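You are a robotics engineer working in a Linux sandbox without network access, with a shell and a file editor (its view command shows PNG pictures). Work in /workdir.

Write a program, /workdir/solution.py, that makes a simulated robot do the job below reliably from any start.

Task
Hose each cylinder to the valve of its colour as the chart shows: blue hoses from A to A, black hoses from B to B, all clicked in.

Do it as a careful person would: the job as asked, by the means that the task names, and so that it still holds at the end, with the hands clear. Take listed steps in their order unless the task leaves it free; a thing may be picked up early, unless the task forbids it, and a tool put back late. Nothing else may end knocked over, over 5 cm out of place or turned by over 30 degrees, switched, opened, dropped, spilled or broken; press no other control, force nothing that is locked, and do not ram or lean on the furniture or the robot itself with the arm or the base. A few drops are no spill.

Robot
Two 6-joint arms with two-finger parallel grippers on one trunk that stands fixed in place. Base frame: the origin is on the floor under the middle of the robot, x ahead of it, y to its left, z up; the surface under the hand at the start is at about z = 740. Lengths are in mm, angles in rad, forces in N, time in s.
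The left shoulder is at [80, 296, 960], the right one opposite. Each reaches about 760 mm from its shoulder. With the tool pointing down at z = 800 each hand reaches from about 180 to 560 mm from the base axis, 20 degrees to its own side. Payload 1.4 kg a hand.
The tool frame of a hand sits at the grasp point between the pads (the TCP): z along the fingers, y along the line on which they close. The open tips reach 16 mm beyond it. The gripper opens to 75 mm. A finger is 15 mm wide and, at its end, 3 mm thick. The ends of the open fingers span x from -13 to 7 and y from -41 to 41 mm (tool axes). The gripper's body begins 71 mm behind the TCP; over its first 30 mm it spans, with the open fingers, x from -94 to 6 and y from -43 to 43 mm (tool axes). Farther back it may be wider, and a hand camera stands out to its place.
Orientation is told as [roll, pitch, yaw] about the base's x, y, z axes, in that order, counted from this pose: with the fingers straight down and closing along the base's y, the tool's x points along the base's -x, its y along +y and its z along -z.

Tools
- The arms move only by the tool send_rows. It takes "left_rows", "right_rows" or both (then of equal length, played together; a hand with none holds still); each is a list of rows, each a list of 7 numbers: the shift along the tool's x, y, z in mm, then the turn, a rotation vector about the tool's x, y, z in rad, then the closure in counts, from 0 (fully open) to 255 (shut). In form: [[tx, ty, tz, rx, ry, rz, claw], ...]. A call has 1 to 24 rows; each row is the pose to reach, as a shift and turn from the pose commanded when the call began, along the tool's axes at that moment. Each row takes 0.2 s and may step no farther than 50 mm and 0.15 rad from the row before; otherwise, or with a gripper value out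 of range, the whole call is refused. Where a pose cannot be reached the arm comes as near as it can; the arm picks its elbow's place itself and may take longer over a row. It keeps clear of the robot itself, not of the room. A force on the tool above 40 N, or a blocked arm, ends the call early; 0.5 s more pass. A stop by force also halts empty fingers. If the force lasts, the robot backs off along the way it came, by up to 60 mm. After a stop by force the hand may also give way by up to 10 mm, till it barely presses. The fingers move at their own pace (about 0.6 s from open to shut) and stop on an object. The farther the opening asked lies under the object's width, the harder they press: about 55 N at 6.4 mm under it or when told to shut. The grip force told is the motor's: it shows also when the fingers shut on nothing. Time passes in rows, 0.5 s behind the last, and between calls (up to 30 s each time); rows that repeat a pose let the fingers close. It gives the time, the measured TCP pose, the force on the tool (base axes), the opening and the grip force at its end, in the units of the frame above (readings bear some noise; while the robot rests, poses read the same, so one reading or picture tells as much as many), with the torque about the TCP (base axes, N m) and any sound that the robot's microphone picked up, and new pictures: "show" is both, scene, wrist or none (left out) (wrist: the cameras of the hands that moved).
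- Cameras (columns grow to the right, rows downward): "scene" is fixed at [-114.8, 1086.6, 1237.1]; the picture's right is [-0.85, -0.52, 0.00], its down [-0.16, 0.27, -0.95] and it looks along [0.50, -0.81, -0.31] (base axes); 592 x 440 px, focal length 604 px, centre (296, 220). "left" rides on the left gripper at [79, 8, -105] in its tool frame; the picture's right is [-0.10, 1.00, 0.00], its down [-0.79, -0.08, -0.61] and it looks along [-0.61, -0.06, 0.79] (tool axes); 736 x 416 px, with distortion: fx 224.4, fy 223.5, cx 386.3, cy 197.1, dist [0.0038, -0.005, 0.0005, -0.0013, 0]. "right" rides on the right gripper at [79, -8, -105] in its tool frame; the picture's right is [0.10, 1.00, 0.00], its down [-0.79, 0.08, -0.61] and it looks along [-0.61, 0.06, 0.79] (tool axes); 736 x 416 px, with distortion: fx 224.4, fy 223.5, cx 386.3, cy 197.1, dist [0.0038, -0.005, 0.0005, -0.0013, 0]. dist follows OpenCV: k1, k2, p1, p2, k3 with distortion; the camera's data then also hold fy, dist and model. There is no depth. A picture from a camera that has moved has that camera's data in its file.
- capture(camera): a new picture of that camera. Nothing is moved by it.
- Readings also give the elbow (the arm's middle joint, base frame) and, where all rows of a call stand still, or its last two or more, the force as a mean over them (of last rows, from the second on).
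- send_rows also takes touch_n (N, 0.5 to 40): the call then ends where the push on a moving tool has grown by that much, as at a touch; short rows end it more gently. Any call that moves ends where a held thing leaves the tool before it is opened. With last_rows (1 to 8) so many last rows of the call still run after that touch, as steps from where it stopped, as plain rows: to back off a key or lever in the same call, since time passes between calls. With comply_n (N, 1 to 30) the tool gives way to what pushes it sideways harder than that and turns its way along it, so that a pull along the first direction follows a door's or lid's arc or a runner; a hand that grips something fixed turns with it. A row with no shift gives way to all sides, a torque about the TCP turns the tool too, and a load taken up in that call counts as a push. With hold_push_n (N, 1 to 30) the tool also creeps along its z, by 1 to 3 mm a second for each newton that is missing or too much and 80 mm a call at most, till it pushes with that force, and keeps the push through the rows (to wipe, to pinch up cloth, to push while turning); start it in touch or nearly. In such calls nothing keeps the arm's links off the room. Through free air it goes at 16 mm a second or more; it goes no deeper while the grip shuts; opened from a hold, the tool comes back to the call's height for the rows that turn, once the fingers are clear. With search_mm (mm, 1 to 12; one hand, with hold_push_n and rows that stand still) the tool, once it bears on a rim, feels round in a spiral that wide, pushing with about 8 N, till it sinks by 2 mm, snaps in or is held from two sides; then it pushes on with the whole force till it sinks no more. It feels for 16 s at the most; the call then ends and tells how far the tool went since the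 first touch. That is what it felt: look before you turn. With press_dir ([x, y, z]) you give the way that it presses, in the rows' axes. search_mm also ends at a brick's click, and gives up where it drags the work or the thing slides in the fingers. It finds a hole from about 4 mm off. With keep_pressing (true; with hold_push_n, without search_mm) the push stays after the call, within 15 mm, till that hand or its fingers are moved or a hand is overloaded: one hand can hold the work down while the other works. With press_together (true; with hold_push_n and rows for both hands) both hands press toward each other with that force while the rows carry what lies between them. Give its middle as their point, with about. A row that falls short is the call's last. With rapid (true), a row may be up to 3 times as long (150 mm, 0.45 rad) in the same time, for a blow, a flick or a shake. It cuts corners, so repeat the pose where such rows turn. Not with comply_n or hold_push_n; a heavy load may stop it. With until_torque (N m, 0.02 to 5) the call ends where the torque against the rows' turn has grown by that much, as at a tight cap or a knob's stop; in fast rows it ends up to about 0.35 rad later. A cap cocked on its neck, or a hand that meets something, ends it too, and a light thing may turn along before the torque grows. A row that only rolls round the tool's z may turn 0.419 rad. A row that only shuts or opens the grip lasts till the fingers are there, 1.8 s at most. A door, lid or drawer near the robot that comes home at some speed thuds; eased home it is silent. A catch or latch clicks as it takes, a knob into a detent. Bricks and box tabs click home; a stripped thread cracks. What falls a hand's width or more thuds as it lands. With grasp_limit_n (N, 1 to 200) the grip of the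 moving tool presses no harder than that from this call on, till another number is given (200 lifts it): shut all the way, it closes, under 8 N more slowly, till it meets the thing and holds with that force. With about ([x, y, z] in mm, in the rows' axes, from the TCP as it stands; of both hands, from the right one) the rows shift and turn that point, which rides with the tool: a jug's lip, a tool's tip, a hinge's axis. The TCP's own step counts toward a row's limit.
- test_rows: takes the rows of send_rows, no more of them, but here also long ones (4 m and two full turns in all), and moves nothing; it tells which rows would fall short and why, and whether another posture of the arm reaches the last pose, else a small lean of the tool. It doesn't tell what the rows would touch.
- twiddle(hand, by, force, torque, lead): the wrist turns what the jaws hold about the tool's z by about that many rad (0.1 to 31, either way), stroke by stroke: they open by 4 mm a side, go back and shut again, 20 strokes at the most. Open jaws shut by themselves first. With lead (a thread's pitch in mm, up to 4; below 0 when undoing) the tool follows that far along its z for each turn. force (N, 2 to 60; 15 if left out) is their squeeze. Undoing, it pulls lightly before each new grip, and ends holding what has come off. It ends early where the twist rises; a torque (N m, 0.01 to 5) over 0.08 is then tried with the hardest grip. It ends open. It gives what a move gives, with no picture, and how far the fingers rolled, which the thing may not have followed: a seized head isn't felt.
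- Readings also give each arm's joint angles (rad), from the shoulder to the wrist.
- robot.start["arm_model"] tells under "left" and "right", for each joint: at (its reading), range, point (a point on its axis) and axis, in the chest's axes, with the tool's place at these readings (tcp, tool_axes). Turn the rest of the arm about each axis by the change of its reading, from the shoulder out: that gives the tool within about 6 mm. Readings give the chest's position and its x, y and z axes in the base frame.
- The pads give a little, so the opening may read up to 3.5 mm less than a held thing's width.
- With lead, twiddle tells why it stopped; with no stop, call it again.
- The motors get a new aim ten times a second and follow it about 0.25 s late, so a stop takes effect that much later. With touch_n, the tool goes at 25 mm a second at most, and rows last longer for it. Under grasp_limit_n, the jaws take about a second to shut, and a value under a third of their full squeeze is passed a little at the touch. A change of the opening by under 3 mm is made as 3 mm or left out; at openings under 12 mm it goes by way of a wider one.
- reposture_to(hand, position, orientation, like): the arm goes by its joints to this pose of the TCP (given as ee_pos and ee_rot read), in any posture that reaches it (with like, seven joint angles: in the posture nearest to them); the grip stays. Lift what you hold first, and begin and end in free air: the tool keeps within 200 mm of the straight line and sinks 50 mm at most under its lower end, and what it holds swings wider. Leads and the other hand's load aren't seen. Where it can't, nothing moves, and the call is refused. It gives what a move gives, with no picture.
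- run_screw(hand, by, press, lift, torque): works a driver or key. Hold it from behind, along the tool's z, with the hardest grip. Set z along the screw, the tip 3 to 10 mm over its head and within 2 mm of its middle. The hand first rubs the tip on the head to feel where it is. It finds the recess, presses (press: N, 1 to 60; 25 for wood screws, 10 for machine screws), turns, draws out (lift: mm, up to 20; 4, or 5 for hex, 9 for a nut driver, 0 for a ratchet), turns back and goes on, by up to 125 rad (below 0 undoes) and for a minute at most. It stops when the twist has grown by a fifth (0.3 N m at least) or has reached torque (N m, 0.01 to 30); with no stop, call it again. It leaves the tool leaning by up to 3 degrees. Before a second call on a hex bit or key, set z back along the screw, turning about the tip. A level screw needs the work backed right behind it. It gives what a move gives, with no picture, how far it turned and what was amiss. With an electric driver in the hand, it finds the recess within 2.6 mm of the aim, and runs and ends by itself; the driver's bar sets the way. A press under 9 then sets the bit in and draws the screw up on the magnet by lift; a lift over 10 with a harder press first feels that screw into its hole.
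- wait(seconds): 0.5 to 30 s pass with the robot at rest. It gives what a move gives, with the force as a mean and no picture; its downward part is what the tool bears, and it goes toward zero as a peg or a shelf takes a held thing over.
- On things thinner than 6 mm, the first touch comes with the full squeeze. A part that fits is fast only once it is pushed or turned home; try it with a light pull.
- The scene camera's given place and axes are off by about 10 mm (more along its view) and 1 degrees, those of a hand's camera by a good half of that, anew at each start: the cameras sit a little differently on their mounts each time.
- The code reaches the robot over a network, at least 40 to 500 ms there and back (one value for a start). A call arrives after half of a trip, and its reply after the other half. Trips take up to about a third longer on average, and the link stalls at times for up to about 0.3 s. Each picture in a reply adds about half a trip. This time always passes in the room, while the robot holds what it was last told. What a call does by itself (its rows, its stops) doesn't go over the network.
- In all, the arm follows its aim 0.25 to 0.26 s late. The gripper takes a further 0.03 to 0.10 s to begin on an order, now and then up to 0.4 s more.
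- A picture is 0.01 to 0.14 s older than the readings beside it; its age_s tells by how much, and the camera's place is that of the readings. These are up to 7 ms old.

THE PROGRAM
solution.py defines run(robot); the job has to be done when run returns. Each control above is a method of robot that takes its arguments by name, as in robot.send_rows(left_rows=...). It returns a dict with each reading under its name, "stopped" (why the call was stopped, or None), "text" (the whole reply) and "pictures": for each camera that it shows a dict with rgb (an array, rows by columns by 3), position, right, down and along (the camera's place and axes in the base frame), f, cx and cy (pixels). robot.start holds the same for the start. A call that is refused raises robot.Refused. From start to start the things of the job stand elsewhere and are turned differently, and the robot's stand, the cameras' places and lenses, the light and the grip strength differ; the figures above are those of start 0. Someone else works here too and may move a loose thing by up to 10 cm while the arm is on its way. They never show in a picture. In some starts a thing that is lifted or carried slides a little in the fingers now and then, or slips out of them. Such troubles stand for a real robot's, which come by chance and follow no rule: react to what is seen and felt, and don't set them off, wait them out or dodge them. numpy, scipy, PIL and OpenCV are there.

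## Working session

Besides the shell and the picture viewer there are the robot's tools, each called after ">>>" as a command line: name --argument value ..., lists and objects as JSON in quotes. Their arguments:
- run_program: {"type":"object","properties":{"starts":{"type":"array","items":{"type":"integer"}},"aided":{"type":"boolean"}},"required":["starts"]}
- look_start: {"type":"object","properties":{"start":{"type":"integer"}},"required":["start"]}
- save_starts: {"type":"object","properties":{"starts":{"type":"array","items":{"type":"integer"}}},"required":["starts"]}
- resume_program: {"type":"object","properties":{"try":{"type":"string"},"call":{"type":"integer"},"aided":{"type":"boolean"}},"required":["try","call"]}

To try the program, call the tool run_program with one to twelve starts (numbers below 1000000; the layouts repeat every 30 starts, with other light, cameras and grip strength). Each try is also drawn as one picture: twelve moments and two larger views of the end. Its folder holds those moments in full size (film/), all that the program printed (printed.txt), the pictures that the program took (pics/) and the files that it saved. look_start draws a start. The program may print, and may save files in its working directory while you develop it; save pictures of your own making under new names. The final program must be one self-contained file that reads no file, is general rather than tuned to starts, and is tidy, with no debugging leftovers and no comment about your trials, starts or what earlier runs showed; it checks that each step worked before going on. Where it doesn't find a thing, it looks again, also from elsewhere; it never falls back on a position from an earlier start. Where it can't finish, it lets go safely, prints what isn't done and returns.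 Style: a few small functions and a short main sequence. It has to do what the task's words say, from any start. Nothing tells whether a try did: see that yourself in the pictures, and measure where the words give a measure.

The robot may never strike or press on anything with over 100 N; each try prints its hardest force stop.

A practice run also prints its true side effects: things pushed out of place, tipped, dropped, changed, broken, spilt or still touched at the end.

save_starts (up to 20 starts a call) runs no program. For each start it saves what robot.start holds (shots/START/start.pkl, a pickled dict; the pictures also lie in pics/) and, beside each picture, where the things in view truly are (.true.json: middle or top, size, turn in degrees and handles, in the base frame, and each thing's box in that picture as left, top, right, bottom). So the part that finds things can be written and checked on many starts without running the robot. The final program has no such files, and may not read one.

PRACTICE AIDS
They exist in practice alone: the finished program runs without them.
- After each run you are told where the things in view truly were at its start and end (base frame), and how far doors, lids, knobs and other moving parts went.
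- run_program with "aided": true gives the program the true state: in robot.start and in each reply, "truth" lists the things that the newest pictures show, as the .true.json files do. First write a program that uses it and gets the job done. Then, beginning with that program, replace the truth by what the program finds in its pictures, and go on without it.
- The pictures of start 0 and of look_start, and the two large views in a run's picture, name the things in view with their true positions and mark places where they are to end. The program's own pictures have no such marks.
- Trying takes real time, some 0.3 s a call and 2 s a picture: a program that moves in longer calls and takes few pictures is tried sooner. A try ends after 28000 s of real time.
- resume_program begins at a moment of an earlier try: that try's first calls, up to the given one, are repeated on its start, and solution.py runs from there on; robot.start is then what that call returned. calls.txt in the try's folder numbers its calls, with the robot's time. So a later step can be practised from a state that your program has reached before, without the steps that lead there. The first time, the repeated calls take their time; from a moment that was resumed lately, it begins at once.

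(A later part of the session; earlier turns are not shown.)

```bash
cd /workdir/dev; cat d_plate.py e_plugs.py
```

```text
# ---------------------------------------------------------------- the plate and the calibration

# Ports in the plate's frame (x away from the robot, y to its left, z = 0 on the white tops):
# for each of three rows valve A, valve B, cylinder A, cylinder B.
PORTS = np.array([[x, y, 0.0] for x in (-56, 0, 56) for y in (119, 67, -21, -116)])
PORT_IS_A = np.arange(12) % 2 == 0
PATCHES = np.array([[[x, y, 0.0] for x in (-56, 0, 56)] for y in (93, -68)])  # colours of the valves, of the cylinders
TABLE_Z, PORT_HEIGHT = 740.0, 38.0
CHART_HALF, CHART_LEAN = 212.0, np.radians(27)


def plane(half, step):
    g = np.arange(-int(half / step), int(half / step) + 1) * step
    return np.stack([*np.meshgrid(g, g, indexing="ij"), np.zeros((len(g), len(g)))], -1)


def ring_response(red, step):
    """Correlation of a top view with a port's ring on its white ground."""
    r = norm(plane(11.5, step))
    mask = (r <= 11.5).astype(np.float32)
    ring = np.clip((r - 8.5) / max(step, 1.0) + 0.5, 0, 1)
    ring = (ring - ring[r <= 11.5].mean()) * mask

    def smear(image, kernel):
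        return cv2.filter2D(image, -1, kernel.astype(np.float32), borderType=cv2.BORDER_REPLICATE)
    spread = smear(red * red, mask) - smear(red, mask) ** 2 / mask.sum()
    return smear(red, ring / np.linalg.norm(ring)) / np.sqrt(np.maximum(spread, 0) + 144 * mask.sum())


def rim_response(red, step):
    """How well the edges of a top view follow the rim of a port's ring, even where glare leaves it faint."""
    slopes, grid = np.gradient(blur(red, 1.0)), plane(11.5, step)
    strength = cv2.dilate(np.hypot(*slopes), np.ones((7, 7))) + 0.6
    rim = np.exp(-4 * (norm(grid) - 8.25) ** 2)
    return sum(cv2.filter2D(slope / strength, -1, rim * unit(grid)[..., i] / rim.sum()) for i, slope in enumerate(slopes))


def spot_ports(view):
    """Pairs ports with rings of the picture, knowing only that the plate lies crosswise on the table."""
    grid = plane(330, 1.0) + [450, 30, TABLE_Z + PORT_HEIGHT]
    top = view.sample(grid)
    score = ring_response(top[..., 0], 1.0)
    peaks = (score == cv2.dilate(score, np.ones((15, 15)))) & (score > 0.6)
    colour = cv2.blur(top, (11, 11))[peaks]
    found, model = grid[peaks] @ [1, 1j, 0], PORTS @ [1, 1j, 0]
    unlike = PORT_IS_A[:, None] != (colour[:, 2] > 1.5 * colour[:, 0] + 10)
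    pairs = np.argwhere(~unlike)
    best, best_gaps = 0, np.full((12, 1), 99)
    for a, i in pairs:
        for b, j in pairs[pairs[:, 0] > a]:
            k = (found[j] - found[i]) / (model[b] - model[a])
            if 0.8 < abs(k) < 1.25 and abs(np.angle(k)) < 0.7:
                gaps = abs((found[i] + k * (model - model[a]))[:, None] - found) + 99 * unlike
                votes = np.maximum(0, 1 - (gaps.min(1) / 10) ** 2).sum()
                if votes > best:
                    best, best_gaps = votes, gaps
    ports = np.flatnonzero(best_gaps.min(1) < 10)
    return ports, view.project(grid[peaks][best_gaps.argmin(1)[ports]]) if len(ports) else None


def trace_ports(view, T, reach=4.0, step=0.4, half_hidden=None):
    """Exact pixels of the free ports, sought near where a camera at T (plate frame) would see them."""
    patch, k = plane(11.5 + reach, step), int(reach / step)
    ports, pixels = [], []
    for i, port in enumerate(PORTS):
        px = view.project(patch + port, T)
        if unit(T[:3, 3] - port)[2] < 0.2 or not view.inside(px).all():
            continue
        red = sample(view.rgb[..., 0], px)
        white, n = np.percentile(red, 75), len(patch) // 2
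        s = rim_response(red, step) if i == half_hidden else ring_response(np.clip(red, 0.45 * white, white), step)
        s = s[n - k:n + k + 1, n - k:n + k + 1]
        a, b = np.unravel_index(s.argmax(), s.shape)
        if s[a, b] > (0.45 if i == half_hidden else 0.8) and 0 < min(a, b) and max(a, b) < 2 * k:
            off = [peak_offset(*s[a - 1:a + 2, b]) + a - k, peak_offset(*s[a, b - 1:b + 2]) + b - k, 0]
            ports.append(i)
            pixels.append(view.project(port + step * np.array(off), T))
    return np.array(ports, int), np.array(pixels).reshape(-1, 2)


def peak_offset(a, b, c):
    return (c - a) / (2 * (2 * b - a - c) + 1e-9)


def camera_from_ports(view, T, ports, pixels, mm=20.0, rad=0.1):
    """The camera's pose (plate frame) that fits the pixels, within about mm and rad of T."""
    def residual(x):
        return np.r_[(view.project(PORTS[ports], T @ twist(x)) - pixels).ravel() / 0.12, x[:3] / mm, x[3:] / rad]
    return T @ twist(fit(residual, np.zeros(6)))


def arch(hose, sway=0.0):
    """Points of a hose that joins two ports, in the plate's frame; its top may be swayed sideways."""
    a, b = PORTS[list(hose)]
    t = np.linspace(0.08, np.pi - 0.08, 32)[:, None]
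    top = (222 - 0.4 * norm(a - b)) * UP + sway * np.sin(t) * unit(np.cross(UP, a - b))
    return (a + b) / 2 + np.cos(t) * (a - b) / 2 + top * np.sin(t) ** 0.7


class Plate:
    def __init__(self, arms):
        self.arms, self.sightings, self.colours, self.hoses = arms, [], [], []
        self.place = np.array([450.0, 30.0, TABLE_Z + PORT_HEIGHT, 0.0])
        self.chart = shift(160, 0, -PORT_HEIGHT) @ turn(1, CHART_LEAN)

    @property
    def T(self):
        return shift(self.place[:3]) @ turn(2, self.place[3])

    @property
    def solid(self):
        """Boxes round the table, the blocks on the plate and the chart behind it."""
        return [Box([-230, -900, -99], [900, 900, -PORT_HEIGHT], self.T), Box([-76, -150, -40], [76, 185, 0], self.T),
                Box([-8, -CHART_HALF - 12, 0], [200, CHART_HALF + 12, 330], self.T @ self.chart)]

    @property
    def boxes(self):
        """The same, and boxes round the hoses that are plugged in."""
        return self.solid + [Box(arch(hose).min(0) - 12, arch(hose).max(0) + [12, 12, 0], self.T) for hose in self.hoses]

    def find_chart(self):
        """Places the chart where its foot and its sides stand out bright."""
        x, y, yaw = choices(np.arange(150, 261, 6), np.arange(-160, 161, 10), np.arange(-3, 4) * 0.05)
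        charts = shift(np.c_[x, y, 0 * x - PORT_HEIGHT]) @ turn(2, yaw) @ turn(1, CHART_LEAN)
        rims = [[[0, y, inward] for y in range(-190, 191, 38)] + [[0, s * (CHART_HALF - inward), z] for s in (-1, 1) for z in range(15, 160, 36)]
                for inward in (7, -7)]
        contrast = -x / 50
        for _, _, T, view in self.sightings:
            c = np.array([apply(inv(T) @ charts, rim) for rim in rims])
            inner, outer = sample(np.log(blur(view.rgb[..., 0], 2) + 10), view.pixel(c))
            contrast += (np.clip(inner - outer, -0.5, 0.8) * in_the_open(c).all(0)).sum(-1)
        self.chart = charts[contrast.argmax()]
        dbg('chart', self.chart[:3, 3], np.degrees(yaw[contrast.argmax()]), contrast.max())

    def sight(self, arm, view):
        """Finds the plate in a picture; keeps the camera's pose for the calibration, and the blocks' colours."""
        T = inv(self.T) @ view.T
        known = sum(s[0] is arm for s in self.sightings) > 2
        ports, pixels = trace_ports(view, T, 9.0, 0.6) if known else spot_ports(view)
        for _ in range(3):
            if len(ports) < (5 if known else 7) or len(set(ports // 4)) < (2 if known else 3):
                return False
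            T = camera_from_ports(view, T, ports, pixels, 200, 0.5)
            ports, pixels = trace_ports(view, T)
        self.sightings.append((arm, arm.q, T, view))
        rgb = sample(blur(view.rgb, 1.0), view.project(PATCHES, T)) + 5
        self.colours.append(np.where(in_the_open(apply(inv(T), PATCHES))[..., None], unit(rgb), np.nan))
        self.calibrate()
        return True

    def wanted(self):
        """The hoses of the chart, each as its port on a valve and its port on the cylinder of the same colour."""
        valves, cylinders = np.nanmedian(self.colours, 0)
        dbg('colours', valves.round(2).tolist(), cylinders.round(2).tolist())
        rows = min(permutations(range(3)), key=lambda rows: norm(valves - cylinders[list(rows)]).sum())
        if not norm(valves - cylinders[list(rows)]).max() < 0.25:
            raise Mishap("the colours of the valves and the cylinders could not be matched")
        return [(4 * valve + b, 4 * cylinder + 2 + b) for valve, cylinder in enumerate(rows) for b in (0, 1)]

    def calibrate(self):
        """Fits the plate's place, the joints' offsets and the cameras' mounts to all sightings."""
        spread = np.r_[0.02, 0.015, 0.02, 0.04, 0.03, 0.05, 6, 6, 6, 0.01, 0.01, 0.01]

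        def residual(x):
            out = [[(x[2] - TABLE_Z - PORT_HEIGHT) / 0.5]]
            for arm, error in zip(self.arms, x[4:].reshape(2, 12)):
                out.append(error / spread)
                mine = [s for s in self.sightings if s[0] is arm]
                if mine:
                    seen = shift(x[:3]) @ turn(2, x[3]) @ np.array([s[2] for s in mine])
                    D = inv(seen) @ arm.tool_at(np.array([s[1] for s in mine]), error) @ arm.eye(error)
                    out += [D[:, :3, 3].ravel() / 0.8, D[:, [2, 0, 1], [1, 2, 0]].ravel() / 0.0035]
            return np.concatenate(out)
        x = fit(residual, np.r_[self.place, self.arms[0].error, self.arms[1].error])
        self.place, self.arms[0].error, self.arms[1].error = x[:4], x[4:16], x[16:]
        self.rms=np.sqrt(np.mean(residual(x)**2)) #dbg


def park(arm, plate):
    goal = aim([250, arm.sign * 440, 960], arm.sign * 0.4)
    if norm(arm.tool[:3, 3] - goal[:3, 3]) > 40:
        arm.travel(goal, plate.boxes)


def learn_plate(arms):
    """Each hand looks at the plate from many sides: that places the plate and calibrates the arm."""
    plate = Plate(arms)
    for arm in arms:
        park(arm, plate)
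    for arm in arms:
        s = arm.sign
        for p, yaw, lean in (([370, s * 100, 960], 0, 0), ([400, s * 150, 950], -s * 0.5, 0.1), ([350, s * 40, 940], 0, 0.2),
                             ([300, s * 100, 990], 0, 0), ([450, s * 100, 990], 0, 0.1)):
            arm.travel(aim(p, yaw, lean), plate.boxes)
            if plate.sight(arm, arm.view()):
                break
        else:
            raise Mishap("the " + arm.side + " hand did not see the plate")
        for yaw, lean in ((-1.5, 0.3), (-0.6, 0.45), (0.2, 0.3), (1.0, -0.5), (1.5, -0.6), (-0.9, -0.3), (-1.6, 0.8),
                          (-1.0, 0.9), (-0.5, 0.9), (0, 0.9), (-0.7, 1.1)):
            T = over_plate(arm, plate, s * yaw, lean)
            if T is not None:
                arm.travel(T, plate.boxes)
                plate.sight(arm, arm.view())
        park(arm, plate)
    plate.find_chart()
    return plate


def over_plate(arm, plate, yaw, lean):
    """A reachable pose of this yaw and lean whose camera has the ports in the open part of its picture."""
    spots = np.stack(np.meshgrid(np.arange(-220, 80, 20), np.arange(-260, 261, 20), [100, 130, 160, 200]), -1)
    T = aim(apply(plate.T, spots.reshape(-1, 3)), yaw, lean)
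    eye = inv(plate.T) @ T @ arm.eye()
    c = apply(inv(eye), PORTS)
    seen = (in_the_open(c) & (eye[:, 2:3, 3] > 0.35 * norm(c))).sum(1)
    score = np.where(arm.room(T, plate.boxes) > 30, seen - norm(c).mean(1) / 50, -99)
    return T[score.argmax()] if score.max() > 2 else None


def in_the_open(c):
    """Whether points (camera axes) show in the part of a hand's picture that the gripper leaves free."""
    x, y = c[..., 0] / np.maximum(c[..., 2], 1), c[..., 1] / np.maximum(c[..., 2], 1)
    return (c[..., 2] > 40) & (abs(x) < 1.35) & (y > -0.75) & (y < np.maximum(-0.2, (abs(x) - 0.65) * 0.9))


# ---------------------------------------------------------------- seeing plugs

# A plug is a frame at the tip of its nipple whose x points out of the plug; its parts end at these x.
SHOULDER, HEXAGON, COLLAR = -10.0, -30.0, -38.0
TUBE, METAL, MAT = range(3)


def ramp(x, low, high):
    return np.clip((x - low) / (high - low), 0, 1).astype(np.float32)


def materials(view, colour):
    """Per pixel, how much it looks like hose of this colour, like metal and like the green mat."""
    log = np.log(blur(view.rgb, 0.6) + 4)
    tint = log - log[..., 1:2]
    green = (abs(tint.sum(-1) + 0.55) < 0.33) & (tint.max(-1) < 0.12) & (log[..., 1] > 3.4)
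    if green.sum() < 2000:
        return np.zeros_like(log)
    usual = np.median(tint[green], 0)
    tint, bright = tint - usual, log[..., 1] - np.percentile(log[..., 1][green], 60)
    mat = 1 - ramp(norm(tint) / -usual.sum(), 0.15, 0.56)
    blue, light = ramp(tint[..., 2] - tint[..., 0], 0.3, 0.9), ramp(bright + tint[..., 0], -0.25, 0.15)
    black = (1 - mat) * (1 - blue) * (1 - light)
    return np.dstack([blue if colour == "blue" else black, (1 - mat) * (1 - blue) * light, mat])


def plug_at(x, y, heading, tilt):
    """Plug(s) that touch the table, with the tip at x, y, pointing toward heading and tilted from upright."""
    z = TABLE_Z + np.maximum(2.4 * np.sin(tilt), 6.8 * np.sin(tilt) - 10 * np.cos(tilt))
    return shift(np.stack(np.broadcast_arrays(x, y, z), -1)) @ turn(2, heading) @ turn(1, np.pi / 2 - np.asarray(tilt))


def beside(view, maps, plugs, along, across):
    """The materials seen so far along the plugs and so far across them."""
    tip, axis = plugs[..., None, :3, 3], plugs[..., None, :3, 0]
    side = unit(np.cross(axis, tip - view.T[:3, 3]))
    return sample(maps, view.project(tip + np.reshape(along, (-1, 1)) * axis + np.reshape(across, (-1, 1)) * side))


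def likeness(view, maps, plugs, standing):
    """From 0 to 1: metal on the hexagon, hose behind it and the bare mat beside them; standing metal mirrors the mat."""
    def mean(along, across):
        return beside(view, maps, plugs, *np.meshgrid(along, across)).mean(-2).T
    hexagon, collar = mean([-13, -20, -27], [-4, 0, 4]), mean([-34], [-3, 0, 3])
    hose, by_hose = mean([-42, -49, -56], [0]), mean([-44, -54], [-8, 8])
    by_hexagon, ahead = mean([-15, -25], [-11, 11]), mean([-3], [-7, 7])
    tube = (collar[TUBE] + hose[TUBE]) / 2 - 0.8 * by_hose[TUBE]
    metal = (hexagon[METAL] + 1 - hexagon[MAT]) / 2 - 0.5 * (by_hexagon[METAL] + collar[METAL] + hexagon[TUBE])
    if standing:
        metal = 1 - 0.6 * hexagon[TUBE] - 0.5 * (by_hexagon[METAL] + collar[METAL])
    bare = (by_hose[MAT] + by_hexagon[MAT] + ahead[MAT]) / 3
    return np.cbrt(np.maximum(tube, 0) * np.maximum(metal, 0) * bare)


def outline(eye, rays, plug, shape=np.zeros(5)):
    """For each ray: whether it meets the plug, whether that is on the metal, and how far along and across it passes.

    The shape holds the hose's bend, and by how much hose, hexagon and the metal's rear end seem to be wider."""
    axis, back = plug[:3, 0], eye - plug[:3, 3]
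    side, cos = unit(np.cross(axis, rays)), rays @ axis
    u = (back @ axis - cos * (rays @ back)) / (1 - cos ** 2)
    v = side @ back - side @ plug[:3, 1:3] @ shape[:2] * (np.minimum(u - COLLAR, 0) / 40) ** 2
    soft = 3.2 * norm(back) / 224

    def slant(radius):
        return np.sqrt(np.maximum(radius ** 2 - v ** 2, 0)) * cos / np.sqrt(1 - cos ** 2)

    def cover(radius, rear, front, grow):
        h = abs(slant(radius))
        return np.prod(np.clip((np.array([radius - abs(v), u - rear + h, front + h - u]) + grow) / soft + 0.5, 0, 1), 0)
    parts = [cover(3, -999, SHOULDER, shape[2]), cover(5.5, COLLAR, SHOULDER, shape[2]),
             cover(7, HEXAGON, SHOULDER, shape[3]), cover(2.5, HEXAGON, -1.5, shape[3])]
    return np.max(parts, 0), np.clip((u - slant(6) - HEXAGON + shape[4]) / soft + 0.5, 0, 1), u, v


def refine_plug(views, maps, plug, prior, hose=30):
    """Fits a plug to its pictures; prior(plug) adds what else is known of it, in standard deviations."""
    pixels = []
    for view, image in zip(views, maps):
        ends = view.project(apply(plug, [[5, 0, 0], [COLLAR - hose, 0, 0]]))
        low, high = np.clip([ends.min(0) - 25, ends.max(0) + 25], 0, view.size - 1).astype(int)
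        px = np.mgrid[low[0]:high[0] + 1, low[1]:high[1] + 1].reshape(2, -1).T
        rays, seen = view.rays(px), image[px[:, 1], px[:, 0]]
        u, v = outline(view.T[:3, 3], rays, plug)[2:]
        wide = np.where(u > COLLAR - 3, 11, 7.5)
        clear = np.minimum(*(beside(view, image, plug, u, s * wide)[:, MAT] for s in (-1, 1))) > 0.7
        near = (u < 4) & (u > COLLAR - hose) & (abs(v) < wide)
        edge, joint = near & clear & ((u < HEXAGON - 4) | (plug[2, 0] > -0.5)), (abs(u - HEXAGON) < 6) & (abs(v) < 4)
        pixels.append((view.T[:3, 3], rays[near], seen[near], edge[near], joint[near]))

    def moved(x):
        return plug @ shift(HEXAGON, 0, 0) @ twist([*x[:3], 0, x[3] / 30, x[4] / 30]) @ shift(-HEXAGON, 0, 0)

    def residual(x):
        out = [prior(moved(x)), x / [8, 8, 8, 8, 8, 3, 3, 0.5, 0.5, 0.1]]
        for eye, rays, seen, edge, joint in pixels:
            whole, metal = outline(eye, rays, moved(x), x[5:])[:2]
            weight = norm(eye - plug[:3, 3]) / 224
            out += [(whole - 1 + seen[:, MAT])[edge] * weight, (metal - 1 + seen[:, TUBE])[joint] * weight]
        return np.concatenate(out).astype(float)
    return moved(fit(residual, np.zeros(10), 8, eps=0.1))


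def find_plugs(views, maps, centre, half, tilts=(np.pi / 2,), least=0.5):
    """Plugs on the table within half of centre, lying or at one of the tilts; the likeliest first, with scores."""
    soft = [blur(image, 0.8) for image in maps]
    spots, found = plane(half, 2.0).reshape(-1, 3) + [*centre[:2], 0], []
    for tilt in tilts:
        out, _, height = apply(plug_at(0, 0, 0, tilt), [-34, 0, 0])
        at = spots + height * UP
        at = at[sample(soft[0], views[0].project(at))[:, TUBE] > 0.5]
        for heading in np.arange(0, 6.28, 0.2 / np.sin(tilt)) if len(at) else ():
            plugs = plug_at(at[:, 0] - out * np.cos(heading), at[:, 1] - out * np.sin(heading), heading, tilt)
            scores = np.mean([likeness(view, image, plugs, tilt < 1) for view, image in zip(views, soft)], 0)
            found += zip(scores[scores > least].tolist(), plugs[scores > least])
    kept = []
    for score, plug in sorted(found, key=lambda f: -f[0]):
        if all(norm((apply(inv(other) @ plug, [-30, 0, 0]) + [30, 0, 0]) / [26, 11, 11]) > 1 for _, other in kept):
            kept.append((score, plug))
    return kept


def flat_on_table(plug):
    return [(plug[2, 3] - TABLE_Z - 6.8) / 0.1, plug[2, 0] / 0.005]


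def outline_fits(view, plug, side, width):
    """How well the edges of a held plug fit the picture, for quarter millimetres up to 10 mm along it and 4 mm across."""
    u, v = np.mgrid[-50:11.1:0.25, -12:12.1:0.25]
    strip = np.log(blur(view.sample(plug[:3, 3] + u[..., None] * plug[:3, 0] + v[..., None] * side), 1.0) + 25)
    u, v, fits = u[40:-40, 16:-16], abs(v[40:-40, 16:-16]), 0
    rim, ridge = (7.5, 4) if width > 12.6 else (6.75, 0)  # held by two corners, or by two flats
    crosswise = [(-1.25, -1.25, 0, 1.5), (-9.5, -9.5, 3, 7), (-30.5, -30.5, 0, 5), (-38, -38, 3, 5.5)]
    lengthwise = [(-8.5, -2, 2.25, 2.25), (-16, -10, rim, rim), (-13, -10, ridge, ridge), (-29, -22, ridge, ridge), (-37, -31, 5.5, 5.5)]
    for axis, lines in enumerate((crosswise, lengthwise)):
        edges = np.tanh(norm(np.gradient(strip, axis=axis)) / 0.1)
        template = np.float32(sum((a <= u) & (u <= b) & (c <= v) & (v <= d) for a, b, c, d in lines))
        fits += cv2.matchTemplate(edges - blur(edges, 6), template / template.sum(), cv2.TM_CCORR)
    return fits
```

```bash
cd /workdir/dev; cat f_fetch.py g_take.py x_help.py z_dev.py x_lim.py e_res.py build.sh; wc model.py; cat ev.py
```

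```text
# ---------------------------------------------------------------- fetching a hose from the table

PICK_SLANT = np.radians(56)
# The way of a hand that lays down a hose held by its bend, as mm toward the plugs and up: the legs stay taut.
LAYING = ((0, 200), (210, 200), (190, 175), (110, 155), (45, 110), (12, 55), (0, 10))


class NoHose(Mishap):
    """Both hands have searched the table in vain."""


class Grip:
    """A plug between the fingers: its pose in the tool frame, and the side to which its hose bends."""

    def __init__(self, plug, bend):
        plug[1, 3] = 0
        self.plug, self.first, self.bend, self.fits = plug, plug, bend, 0

    @property
    def slant(self):
        """The angle between the plug and the fingers."""
        return np.arctan2(self.plug[0, 0], self.plug[2, 0])

    def check(self, arm, view):
        """Corrects the plug's place by its outline, unless a hose hides it."""
        side = unit(np.cross(self.first[:3, 0], (self.first - arm.eye())[:3, 3]))
        fits = outline_fits(view, arm.tool @ self.first, arm.tool[:3, :3] @ side, arm.width)
        if fits.max() > 0.31:
            self.fits = self.fits / 2 + fits
            along, across = np.array(np.unravel_index(self.fits.argmax(), fits.shape)) / 4 - [10, 4]
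            self.plug = shift(across * side) @ self.first @ shift(along, 0, 0)
        self.quality='q%.2f%s'%(fits.max(),(inv(self.first)@self.plug)[:2,3].round(1)) #dbg


def grasp(plug, slant, depth, along=-24.0, roll=0.0):
    """Tool pose(s) with the camera on the nipple's side and the plug's axis so deep past the TCP."""
    return plug @ turn(0, roll) @ shift(along, 0, 0) @ aim([0, 0, 0], np.pi, slant - np.pi / 2) @ shift(0, 0, -depth)


def heading_of(plug):
    return np.arctan2(plug[1, 0], plug[0, 0])


def level(heading):
    return np.stack([np.cos(heading), np.sin(heading), 0 * heading], -1)


def trace_hose(view, tube, plug, steps=44):
    """Follows a lying hose from its plug round the bend: points 7 mm apart, and its heading at each."""
    turns = np.arange(-4, 5) * 0.09
    points, headings = apply(plug, [[[COLLAR, 0, -3.5]]]), np.full((1, 1), heading_of(plug) + np.pi)
    scores = np.zeros(1)
    for k in range(steps):
        ahead = headings[:, -1:] + turns
        spots = points[:, -1:] + 7 * level(ahead)
        gain = scores[:, None] + view.sample(spots, tube) - (1.5 if 14 <= k < 34 else 8) * turns ** 2
        old, new = np.unravel_index(np.argsort(-gain, None)[:400], gain.shape)
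        points, headings = np.c_["1", points[old], spots[old, new, None]], np.c_[headings[old], ahead[old, new]]
        scores = gain[old, new]
    return points[0], headings[0]


class Look:
    """A picture of the table with its lying plugs of one colour, and maps of such hose and of bare mat."""

    def __init__(self, view, colour, centre, half):
        maps, disc = materials(view, colour), cv2.getStructuringElement(cv2.MORPH_ELLIPSE, (13, 13))
        on_mat = ramp(cv2.morphologyEx(maps[..., MAT], cv2.MORPH_CLOSE, disc), 0.8, 1)
        line = ramp(cv2.morphologyEx(np.log(blur(view.rgb[..., 1], 0.8) + 4), cv2.MORPH_BLACKHAT, disc), 0.08, 0.33)
        self.view, self.bare = view, np.minimum(maps[..., MAT], 1 - line)
        self.tube = blur(maps[..., TUBE] if colour == "blue" else np.maximum(line, maps[..., TUBE]) * on_mat, 1.0)
        found = find_plugs([view], [maps], centre, half, least=0.6)[:10]
        self.plugs = [refine_plug([view], [maps], plug, flat_on_table) for _, plug in found]

    def clutter(self, plug):
        """Square millimetres of other things where the fingers come down beside a plug."""
        across = np.outer([-1, 1], np.arange(12, 21, 2))
        return 4 * ramp(1 - beside(self.view, self.bare, plug, *choices(np.arange(-60, -19, 2), across)), 0.4, 0.8).sum()


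class Lying:
    """A hose on the table, traced in a picture from one of its plugs."""

    def __init__(self, look, plug):
        view, self.plug, self.clutter = look.view, plug, look.clutter(plug)
        self.points, self.headings = trace_hose(view, look.tube, plug)
        turned = self.headings[32] - self.headings[0]
        self.bend, self.seen = np.sign(turned), view.sample(self.points, look.tube) > 0.35
        self.whole = abs(turned) > 1.0 and self.seen[:33].mean() > 0.8
        self.neat = self.whole and 1.9 < abs(turned) < 3.45 and abs(self.headings[14] - self.headings[0]) < 1.1
        gaps = np.outer([-1, 1], 5 + norm(plug[:3, 3] - view.T[:3, 3]) / 50 + np.array([0, 4, 8])).reshape(6, 1, 1)
        self.alone = view.sample(self.points + gaps * level(self.headings + np.pi / 2), look.bare).min(0) > 0.35
        self.crossed = (~self.alone).sum() > 3
        self.cost = plug[0, 3] + 2 * min(self.clutter, 100) + 300 * (1 - self.alone.mean()) + 150 * (not self.neat)


def pick_poses(plug):
    """Poses to look at a lying plug closely, to hover over it and to grip it."""
    return np.stack([grasp(plug @ shift(back, 0, up), PICK_SLANT, 16.5, -19) for back, up in ((-55, 22), (0, 22), (0, 0))], -3)


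def pick_room(arm, plate, plug):
    return arm.room(pick_poses(plug), plate.boxes[1:]).min(-1)


def pick(arm, plate, colour, hose):
    """Takes a lying plug after a close look at it."""
    close = pick_poses(hose.plug)[0]
    arm.open(23)
    arm.travel(arm.near(shift(50 * UP) @ close, plate.boxes, 5), plate.boxes)
    arm.move(close)
    look = Look(arm.view(), colour, apply(hose.plug, [-34, 0, 0]), 20)
    plug = min(look.plugs, key=lambda plug: norm(plug[:3, 3] - hose.plug[:3, 3]), default=None)
    if plug is None or plug[:3, 0] @ hose.plug[:3, 0] < 0.8 or pick_room(arm, plate, plug) < 2:
        raise Mishap("the plug was not where it had been seen")
    _, over, down = pick_poses(plug)
    arm.move(over)
    arm.settle(over, 1.0)
    arm.move(shift(-5 * UP) @ down, step=8)
    arm.open(0)
    miss = (arm.tool - down)[:3, 3]
    dbg('pick', arm.side, plug[:3, 3].round(), 'clutter %.0f %.0f' % (hose.clutter, look.clutter(plug)), 'miss', miss.round(1), arm.width, arm.force)
    if not (11.6 < arm.width < 15.5 and miss[2] < 1.5):
        raise Mishap("the fingers missed the lying plug")
    arm.grip = Grip(inv(down) @ plug, hose.bend)
    arm.move(*(arm.near(shift(z * UP) @ down, plate.boxes, 5) for z in (60, 170)), step=15)


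def free_places(arm, plate, looks, bend):
    """Poses for the plug of a hose to be laid anew: on bare mat and easy to pick, the best first."""
    x, y, heading = choices(np.arange(210, 380, 30), np.arange(60, 400, 40), (1.5, 1.8, 2.1))
    plugs = plug_at(x, arm.sign * y, -arm.sign * heading, np.pi / 2)
    along, across = choices(np.arange(-215, 36, 5), np.arange(-30, 96, 5))
    area = apply(plugs, np.c_[along, -bend * across, 0 * along - 5])
    taken = np.max([look.view.sample(area, look.bare) for look in looks], 0) < 0.5
    room = np.min([pick_room(arm, plate, plugs @ turn(2, off)) for off in (-0.3, 0.3)], 0)
    cost = taken @ np.where(along > -90, 3, 1) + 10 * np.maximum(15 - room, 0) + abs(y - 250) / 4
    return plugs[np.argsort(cost)[:12]]


def at_rest(plug, bend):
    """Points and headings, as in a trace, of a hose that lies in its natural U from this plug."""
    headings = heading_of(plug) + np.pi + bend * np.pi * ramp(np.arange(33), 17, 31)
    return apply(plug, [COLLAR + 7, 0, 0]) + 7 * np.cumsum(level(headings), 0), headings


def plan_drag(arm, plate, looks, hose, tried):
    """Poses to pinch a lying hose, to carry it hanging to a free place and to draw it out there; None if out of reach."""
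    k, flip, lean = choices(np.arange(2, 32), (0, np.pi), np.arange(-3, 7) * 0.15)

    def pinching(points, headings):
        return aim(np.c_[points[k, :2], TABLE_Z + 16 * np.cos(lean) + 3 * abs(np.sin(lean))], headings[k] + flip, lean)
    pinch, crowded = pinching(hose.points, hose.headings), ~(hose.alone[k - 1] & hose.alone[k] & hose.alone[k + 1])
    cost = 4 * abs(k - 24) + 20 * abs(lean) + 100 * crowded + 300 * ~hose.seen[k] + 100 * failures(hose.points[k], tried)
    for place in free_places(arm, plate, looks, hose.bend):
        down = pinching(*at_rest(place, hose.bend))
        way = [shift(out * place[:3, 0] + up * UP) @ down for out, up in LAYING]
        best = arm.best_of(np.stack([shift(12 * UP) @ pinch, shift(40 * UP) @ pinch, *way], 1), cost, plate.boxes, 4)
        if best is not None and cost[best] < 300:
            return pinch[best], [T[best] for T in way]
    return None


def drag(arm, plate, pinch, way):
    """Lays a hose anew."""
    arm.open(25)
    arm.travel(shift(40 * UP) @ pinch, plate.boxes)
    arm.move(shift(15 * UP) @ pinch)
    arm.settle(shift(15 * UP) @ pinch, 1.0)
    arm.move(shift(-2.5 * UP) @ pinch, step=6)
    arm.open(0)
    dbg('pinch', arm.side, pinch[:3, 3].round(), (arm.tool - pinch)[:3, 3].round(1), arm.width, arm.force, 'to', way[-1][:3, 3].round())
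    if arm.width < 2.5:
        raise Mishap("the fingers missed the hose")
    arm.move(shift(40 * UP) @ pinch, step=15)
    for T in way[:2]:
        arm.travel(T, plate.boxes, 22)
    arm.robot.wait(seconds=1.0)
    arm.move(*way[2:], step=14)
    arm.open(25)
    arm.move(arm.near(shift(50 * UP) @ arm.tool, plate.boxes, 5))


def failures(points, tried):
    """How often the fingers have already gone to these points."""
    return sum(norm((points - spot)[..., :2]) < 12 for spot in tried)


def survey(arm, plate, colour, looks, x, y, lean):
    """Adds a look at the table from over a spot; tells the hoses that show in it."""
    arm.travel(arm.near(aim([x, y, 950], arm.heading([x, y]) / 2, lean), plate.boxes), plate.boxes)
    looks.append(Look(arm.view(), colour, arm.tool[:3, 3] + [100, 0, 0], 280))
    hoses = [Lying(looks[-1], plug) for plug in looks[-1].plugs]
    for h in hoses: dbg('  plug', h.plug[:3, 3].round(), round(np.degrees(heading_of(h.plug))), 'clutter %.0f seen %.2f alone %.2f turn %.0f' % (h.clutter, h.seen.mean(), h.alone.mean(), np.degrees(h.headings[32] - h.headings[0])), h.neat, 'X' * int(h.crossed), 'room %.0f' % pick_room(arm, plate, h.plug))
    return hoses


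def fetch(plate, colour, tried, fussy=True):
    """Ends with a hose of this colour hanging from one hand by a plug, or laid anew where that can be done."""
    own = plate.arms[colour != "blue"]
    for arm in (own, own.other):
        s, looks, hoses = arm.sign, [], []
        y = plate.place[1] * 0.6 + s * 320
        park(arm.other, plate)
        arm.open(75)
        for k, spot in enumerate(((260, y, 0), (370, y, 0), (470, y, 0.25), (260, s * 80, 0), (330, y + s * 170, 0.1),
                                  (500, y - s * 90, 0.5), (490, y + s * 100, 0.45), (260, y + s * 90, -0.25))):
            hoses = sorted(hoses + survey(arm, plate, colour, looks, *spot), key=lambda hose: hose.cost)
            for hose in hoses:
                if ((hose.neat or hose.whole and len(tried) > 3) and hose.clutter < 30
                        and (not hose.crossed or k > 2 or k > 1 and len(tried) > 1)
                        and not failures(hose.plug[:3, 3], tried) and pick_room(arm, plate, hose.plug) > 8):
                    tried.append(hose.plug[:3, 3])
                    return pick(arm, plate, colour, hose)
            for hose in hoses if k > 1 else ():
                poses = (hose.whole or not fussy and hose.seen[:10].all()) and plan_drag(arm, plate, looks, hose, tried)
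                if poses:
                    tried.append(poses[0][:3, 3])
                    return drag(arm, plate, *poses)
    if fussy:
        return fetch(plate, colour, tried, False)
    raise NoHose("no " + colour + " hose was found within reach")


# ---------------------------------------------------------------- getting both ends into the hands

TAKE_SLANT, TAKE_DEPTH = np.radians(59), 10.0  # at less slant the gripper's body would push the hose away
STANDING_TILT = np.radians(11)  # the hose draws the free plug's top at least so far toward the holding hand


def standing_spot(arm, plate):
    """Where the free plug of the held hose is to stand, so that both legs are just in front of the plate."""
    return np.array([max(plate.place[0] - 165, 240) + 30 * arm.sign * arm.grip.bend, 0, TABLE_Z])


def stand(arm, plate):
    """Stands the free plug of the held hose on its nipple; tells about where it is."""
    s, side, spot = arm.sign, -arm.sign * arm.grip.bend, standing_spot(arm, plate)

    def holding(y, z):
        return aim(spot + [62 * side, s * y, z], -s * np.pi / 2, arm.grip.slant)
    if s * arm.tool[1, 3] > 150:
        arm.travel(arm.near(holding(300 + max(0, s * plate.place[1]), 200), plate.boxes), plate.boxes, 25)
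    arm.travel(arm.near(holding(30, 165), plate.boxes, 0), plate.boxes, 15)
    arm.robot.wait(seconds=1.5)
    arm.move(holding(30, 90), holding(50, 60), step=8)
    return spot


def find_standing(arm, plate, colour, spot):
    """Measures the plug that stands near a spot from three sides."""
    arm.open(75)
    views = []
    for yaw in (-0.55, 0.55, 0):
        T = shift(spot) @ turn(2, yaw - arm.sign * np.pi / 2) @ aim([-75, 0, 125], 0, 0.3)
        arm.travel(arm.near(T, plate.boxes, 8), plate.boxes)
        keep('look',st=state(plate),side=arm.side,what='stand',spot=spot) #dbg
        views.append(arm.view())
    maps = [materials(view, colour) for view in views]
    found = find_plugs(views, maps, spot + [0, 15 * arm.sign, 0], 65, np.radians([5, 15, 25, 35]), 0.65)
    dbg('  standing', [(round(f[0], 2), f[1][:3, 3].round().tolist()) for f in found[:3]]); tell(arm.robot, colour)

    def lifted(plug):
        return plug[2, 3] - plug_at(0, 0, 0, np.arccos(np.clip(-plug[2, 0], -1, 1)))[2, 3]

    def prior(plug):
        more = arm.sign * plug[1, 0] - STANDING_TILT
        return [lifted(plug) / 1.2, more / (0.1 if more > 0 else 0.01)]
    for _, plug in found[:1]:
        plug = refine_plug(views, maps, refine_plug(views, maps, plug, prior, 40), prior, 40)
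        sight = plug[:3, 3] - views[-1].T[:3, 3]
        dbg('  lifted', lifted(plug))
        if abs(lifted(plug)) < 12 and norm((plug - arm.other.tool)[:2, 3]) > 40:
            return shift(-sight / sight[2] * lifted(plug)) @ plug
    arm.other.grip.bend *= -1
    raise Mishap("the free plug was not seen standing")


def take(arm, plate, colour, spot):
    """Grips the standing plug from the side."""
    plug = find_standing(arm, plate, colour, spot)
    at = grasp(plug, TAKE_SLANT, TAKE_DEPTH, roll=np.arange(0, 6.28, 0.1))
    poses = np.stack([at @ shift(15, 0, -35), at], 1)
    in_hoses = np.maximum(-arm.room(poses, plate.boxes).min(1), 0)
    best = arm.best_of(poses, 100 * norm(at[:, :2, 1] - [arm.sign, 0]) + 3 * in_hoses, plate.solid, 0)
    if best is None:
        raise Mishap("the free plug is out of reach")
    before, at = poses[best]
    arm.open(32)
    arm.travel(before, plate.boxes, 25)
    arm.settle(before, 1.5)
    arm.move(at, step=8)
    arm.settle(at, 1.5, 2)
    plug = inv(arm.tool) @ plug
    arm.open(0)
    dbg('take', arm.side, (arm.tool @ plug)[:3, 3].round(1), 'axis', (arm.tool @ plug)[:3, 0], 'miss', untwist(inv(at) @ arm.tool).round(2), arm.width)
    if not 11.3 < arm.width < 16.5:
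        let_go(arm)
        raise Mishap("the fingers missed the free plug")
    arm.grip = Grip(plug, -arm.other.grip.bend)


def let_go(arm):
    arm.grip = None
    arm.open(28)
    arm.move(arm.tool @ shift(0, 0, -25), shift(60 * UP) @ arm.tool @ shift(0, 0, -25), step=15)


def put_down(arm, plate):
    """Stands the held hose on the table and lets it sink over like a gate, so that it is not kinked."""
    spot = shift(standing_spot(arm, plate)[0] - 62 * arm.sign * arm.grip.bend, arm.sign * 270, TABLE_Z) @ turn(2, -arm.sign * np.pi / 2)
    arm.travel(arm.near(spot @ holding_at(arm.grip, 0, [0, 0, 140]), plate.boxes, 0), plate.boxes, 20)
    arm.move(*(spot @ holding_at(arm.grip, tilt, [40 * tilt, 0, 12 + 30 * np.cos(tilt)]) for tilt in np.linspace(0, 1.57, 7)), step=12)
    let_go(arm)


def state(plate):
    return dict(place=plate.place.copy(),err=[a.error.copy() for a in plate.arms],mount=[a.mount for a in plate.arms],q=[a.q for a in plate.arms],w=[a.width for a in plate.arms],cmd=[a.command for a in plate.arms],
      grip=[a.grip and dict(plug=a.grip.plug.copy(),bend=a.grip.bend) for a in plate.arms],hoses=list(plate.hoses),chart=plate.chart,colours=np.nanmedian(plate.colours,0))
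def things(robot,name): return [t for t in robot.truth or [] if t['name']==name]
def tell(robot,col):
    if robot.truth: dbg('   T',*[(np.array(t['centre'],int).tolist(),t.get('tilt')) for t in robot.truth if t['name']==col+' hose plug' and t['centre'][2]>748])
def look(plate,arm,col,tag=''):
    keep('look',st=state(plate),side=arm.side,what=tag); v=arm.view(); dbg('look',tag,arm.side,arm.tool[:3,3].round(1),arm.width); tell(arm.robot,col); return v
TLIMIT=1e9
def robot_time(): return REC[0].t


import pickle, time, traceback
np.set_printoptions(precision=3, suppress=True, linewidth=220)
LOG=[]; NOTES=[]; REC=[None]
def dbg(*a):
    r=REC[0]
    NOTES.append(('[%d %.0fs] '%(r.n,r.t) if r else '')+' '.join(str(round(x,2)) if isinstance(x,float) else str(x) for x in a))
def keep(tag,**k): LOG.append(dict(tag=tag,n=REC[0].n if REC[0] else 0,**k))
class Rec:
    def __init__(s,robot):
        s.r=robot; s.n=0; s.t=0; s.start=dict(robot.start); s.Refused=robot.Refused; s.truth=s.start.get('truth')
        s.start.setdefault('arm_model',MODEL)
        LOG.append(s.slim(s.start,'start',{}))
    def slim(s,r,name,kw):
        d={k:v for k,v in r.items()}; d['call']=name; d['n']=s.n; d['kw']=kw
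        if 'pictures' in d: d['pictures']={c:{**p,'rgb':cv2.imencode('.png',p['rgb'])[1]} for c,p in d['pictures'].items()}
        return d
    def __getattr__(s,name):
        def f(**kw):
            r=getattr(s.r,name)(**kw); s.n+=1; s.t=r.get('t',s.t)
            if r.get('truth'): s.truth=r['truth']
            LOG.append(s.slim(r,name,kw))
            extra=[l for l in r['text'].split('\n') if not l.startswith(('left_','right_','chest','t:','stops so far','left joints','right joints'))]
            if extra and name!='capture': dbg('  >>',' | '.join(extra)[:300])
            return r
        return f
_run=run
def run(robot):
    REC[0]=Rec(robot); t0=time.process_time()
    try: _run(REC[0])
    except Exception: NOTES.append(traceback.format_exc()); print(traceback.format_exc().strip().split('\n')[-1][:80])
    finally:
        NOTES.append('cpu %.0f'%(time.process_time()-t0))
        pickle.dump(LOG,open('log.pkl','wb')); open('notes.txt','w').write('\n'.join(NOTES)+'\n')
TLIMIT=1700


def run(robot):
    plate = restore(robot)
    finish(plate, [s for s in plan(plate, plate.wanted()) if s[0] not in plate.hoses])
#!/bin/sh
cd /workdir/dev; cat "$@" model.py z_dev.py > ../solution.py; python3 -m py_compile ../solution.py; date
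   1  180 1509 model.py
# ev.py RUN [starts] : compact event codes
import glob,re,sys
M={'missed the lying':'!pick','not where it had':'!gone','not seen standing':'!stand','missed the free':'!take','did not go into':'!port','found within reach':'!none','missed the hose':'!pinch','caught in a hose':'!CAUGHT','slipped out':'!slip','was stopped':'!STOP','no room':'!room','free plug is out':'!reach','refused':'!REFUSED'}
for d in sorted(glob.glob('/workdir/runs/%s_*'%sys.argv[1])):
    if len(sys.argv)>2 and d.split('start')[1] not in sys.argv[2:]: continue
    o=[]; hose=None
    for l in open(d+'/notes.txt'):
        m=re.match(r'\[(\d+) (\d+)s\] (.*)',l)
        if not m:
            if 'Error' in l and 'Timeout' not in l: o.append(l.strip()[:80])
            continue
        n,t,b=m.groups(); w=b.split()
        if w[0]=='STEP':
            h=re.search(r'\(.*?\)',b).group().replace(' ','')
            if h!=hose: o.append('\n   %s@%s'%(h,n)); hose=h
        elif w[0]=='pick': o.append('P')
        elif w[0]=='pinch': o.append('D')
        elif w[0]=='take': o.append('T')
        elif w[0]=='drag': o.append(w[1][0]+('+' if float(w[-1])>2.3 else '-'))
        elif w[0]=='pulse': o.append(w[1][0].upper()+('*' if w[-1]=='True' else '.'))
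        elif w[0]=='held': o.append('H'+w[1][0])
        elif w[0]=='withdraw': o.append('w'+w[2])
        elif w[0]=='MISHAP': o.append(next((v for k,v in M.items() if k in b),b[7:30])+'@'+n)
        elif w[0]=='DONE': o.append('=OK' if w[-1]=='True' else '=FAIL')
        elif w[0]=='NOTE': o.append('<'+' '.join(w[1:])+'>')
        elif w[0]=='>>':
            if 'pop' in b: o.append('POP@'+n)
            if 'thud' in b: o.append('thud')
    r=[]
    for x in o:
        if r and r[-1][0]==x: r[-1][1]+=1
        else: r.append([x,1])
    print(d.split('start')[1],t+'s',' '.join(x+(str(c) if c>1 else '') for x,c in r).replace('P T l+ r+ L* R* =OK','ok').replace('P T r+ l+ R* L* =OK','ok').replace('ok \n  ','ok'))
```

```bash
cd /workdir/dev; ls /workdir/runs | tail -30; python3 ev.py 052; cat ed.py; cat t82.py; nproc
```

```text
047_start92
047_start96
047_start99
048_start109
049_start102
049_start105
049_start109
049_start113
049_start68
049_start71
049_start74
049_start81
049_start92
049_start95
049_start96
049_start99
050_start109
051_start96
052_start102
052_start105
052_start109
052_start113
052_start68
052_start71
052_start74
052_start81
052_start92
052_start95
052_start96
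052_start99
102 1320s 
   (0,10)@43 D ok (9,7)@182 D P T l- l+ r+ L* R* =OK 
   (8,6)@336 D ok (1,11)@469 D2 ok (5,3)@621 P T l+ r-3 r+ L* R* =OK 
   (4,2)@797 D P T r+ l+ R* L. L* =OK <empty>
105 1240s 
   (9,7)@44 ok (8,6)@147 ok (5,3)@254 D ok (0,10)@378 D ok (1,11)@517 D P T l+ r+ L. L* R* =OK 
   (4,2)@655 D2 ok <empty>
109 1165s 
   (9,7)@45 ok (8,6)@150 ok (5,3)@260 !gone@268 ok (0,10)@375 ok (1,11)@495 D P T l+ r+ L. L* R* =OK 
   (4,2)@636 D P T r+ l+ R. R* L* =OK <empty>
113 1746s 
   (9,7)@43 P T l+ r+ L.4 l+ L.4 l+ L.4 Hl2 w11/0 Hl2 w22/0 Hl2 w45/0 Hl2 w68/0 Hl2 w68/50 Hl2 w68/-50 !CAUGHT@224 T l- l+ r+ L.4 l+ L.4 l+2 L.4 Hl2 w11/0 Hl2 w25/0 Hl2 w50/0 Hl2 w73/0 Hl2 w73/50 Hl2 w73/-50 !CAUGHT@413 !STOP@417 !STOP@418 !STOP@420 T !take@445 P !stand@480 !stand@493 T l- l+ r-4 Hl !port@668 !STOP@687 !reach@703 !reach@717 D P T !take@786 T l- l+ r-4 Hr2 w11/0 Hr2 w23/0 Hr2 w47/0 Hr2 w70/0 Hr2 w70/50 Hr2 w70/-50 !CAUGHT@1051 !stand@1067 !reach@1081 T !take@1106 D !pinch@1149
68 1565s 
   (9,7)@38 D2 ok (8,6)@184 D2 ok (5,3)@345 D ok (4,2)@483 D ok (0,10)@615 ok (1,11)@727 P T l- l+ r+ L.4 l+ L.4 l-4 !port@970 T l+ r+ L.3 L* R* =OK <empty>
71 1741s 
   (9,7)@40 P !slip@73 !STOP@74 D P T !take@143 T l+ r+ L* R. R* =OK 
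   (8,6)@251 ok (5,3)@365 D P T l+ r+ L.4 l+ L* R. R* =OK 
   (0,10)@529 D ok (1,11)@665 D2 P T l- l+2 r- r+ L.2 l+ L.2 l+2 L.2 !port@1033 T l+ r+ L.4 l+ L.4 l+ L.4 !port@1217 T !take@1240
74 1704s 
   (9,7)@43 P T l+ r+ L. L* R* =OK 
   (8,6)@160 ok (5,3)@273 D P T l+ r-4 !port@443 !stand@456 T r-4 !port@568 T r-4 !port@725 T r+2 l+ R.4 r+ R.4 r+ R.4 !port@921 !stand@933 !stand@946 T !take@968 P T l+ r-2 r+ L* R* =OK 
   (4,2)@1138 D P T r+ l+ R. R* L. L* =OK 
   (0,10)@1288 D P
81 1888s 
   (0,10)@42 ok (9,7)@155 D ok (8,6)@283 !gone@295 D ok (1,11)@432 D2 P !stand@507 T !take@532 T !take@557 D2 P T !take@648 T !take@671 !stand@684 D2 ok (5,3)@895 !none@967
92 1623s 
   (9,7)@41 P T l+ r+ L. L* R* =OK 
   (8,6)@150 ok (5,3)@259 D2 P T l+ r+ L. L* R* =OK 
   (4,2)@419 ok (0,10)@532 D2 P T r+ l+ l-3 !port@751 !stand@764 !stand@778 !stand@792 !none@872 !none@942 =FAIL 
   (1,11)@942 D P T l+ r+ L. L* R* =OK <empty 0>
95 1327s 
   (9,7)@43 D2 P !reach@111 T l- l+ r+ L* R* =OK 
   (8,6)@223 ok (5,3)@339 ok (0,10)@448 D P T r+ l+ R. R* L* =OK 
   (1,11)@584 D2 ok (4,2)@746 D ok <empty>
96 1200s 
   (9,7)@43 ok (8,6)@155 ok (5,3)@263 ok (0,10)@386 D P T r+ l+ R. R* L* =OK 
   (1,11)@528 D ok (4,2)@671 P T r+ l+ R.2 R* L* =OK <empty>
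99 1148s 
   (9,7)@46 D ok (8,6)@170 ok (5,3)@288 ok (0,10)@394 ok (1,11)@512 D P T l+ r+ L. L* R* =OK 
   (4,2)@651 ok <empty>
def sub(f,*pairs):
    s=open(f).read()
    for a,b in pairs:
        assert s.count(a)==1,(f,a,s.count(a))
        s=s.replace(a,b)
    open(f,'w').write(s)
import glob,re,sys,numpy as np
rows=[]
for d in sorted(glob.glob('/workdir/runs/%s_*'%sys.argv[1])):
    if len(sys.argv)>2 and d.split('start')[1] in sys.argv[2:]: continue
    cur={}
    for l in open(d+'/notes.txt'):
        m=re.match(r'\[(\d+) \d+s\] (.*)',l)
        if not m: continue
        w=m[2].split()
        if w[0]=='STEP': hose=re.search(r'\(.*?\)',m[2]).group().replace(' ','')
        if w[0]=='take': taker=w[1]; k={'left':0,'right':0}
        if w[0]=='lifted': lifted=float(w[1])
        if w[0]=='land': wd=float(re.search(r'q\d\.\d\d\[.*?\] (\S+) (\d+)',m[2])[1]); npo=int(re.search(r'q\d\.\d\d\[.*?\] (\S+) (\d+)',m[2])[2])
        if w[0]=='drag':
            P=np.array([np.array(x.split(),float) for x in re.findall(r'\[(.*?)\]',m[2])]); pulls=re.findall(r'(\d+\.\d):',m[2])
            cur[w[1]]=dict(s=d.split('start')[1],n=m[1],hose=hose,side=w[1][0]+'HT'[w[1]==taker],k=k[w[1]],hole=float(w[4]),z0=P[0,2],x=P[-1,0],z=P[-1,2],steps=len(P)-1,pull=float(pulls[-1]),up=float(w[-1]),p=[],w=wd,np=npo,lifted=lifted); rows.append(cur[w[1]]); k[w[1]]+=1
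        if w[0]=='pulse': cur[w[1]]['p'].append('%s:%s%s'%(w[2].split('.')[0],w[-2],'*' if w[-1]=='True' else ''))
good=[r for r in rows if len(r['p'])==1 and '*' in r['p'][0]]
for t in 'HT':
    R=[r for r in good if r['side'][1]==t]; print(t,len(R),*[(q,np.percentile([f(r) for r in R],[0,10,50,90,100]).round(1).tolist()) for q,f in (('z0',lambda r:r['z0']),('x',lambda r:r['x']),('x-hole',lambda r:r['x']+2.4*(r['z0']+.85)),('dz',lambda r:r['z']-r['z0']),('up',lambda r:r['up']),('steps',lambda r:r['steps']))])
for r in rows:
    if r not in good and r['k']==0: print(r['s'],r['n'],r['hose'],r['side'],r['w'],'ports',r['np'],'z0 %.1f x %.1f x-hole %.1f dz %.1f'%(r['z0'],r['x'],r['x']+2.4*(r['z0']+.85),r['z']-r['z0']),'steps',r['steps'],r['pull'],'up',r['up'],*r['p'])
2
```

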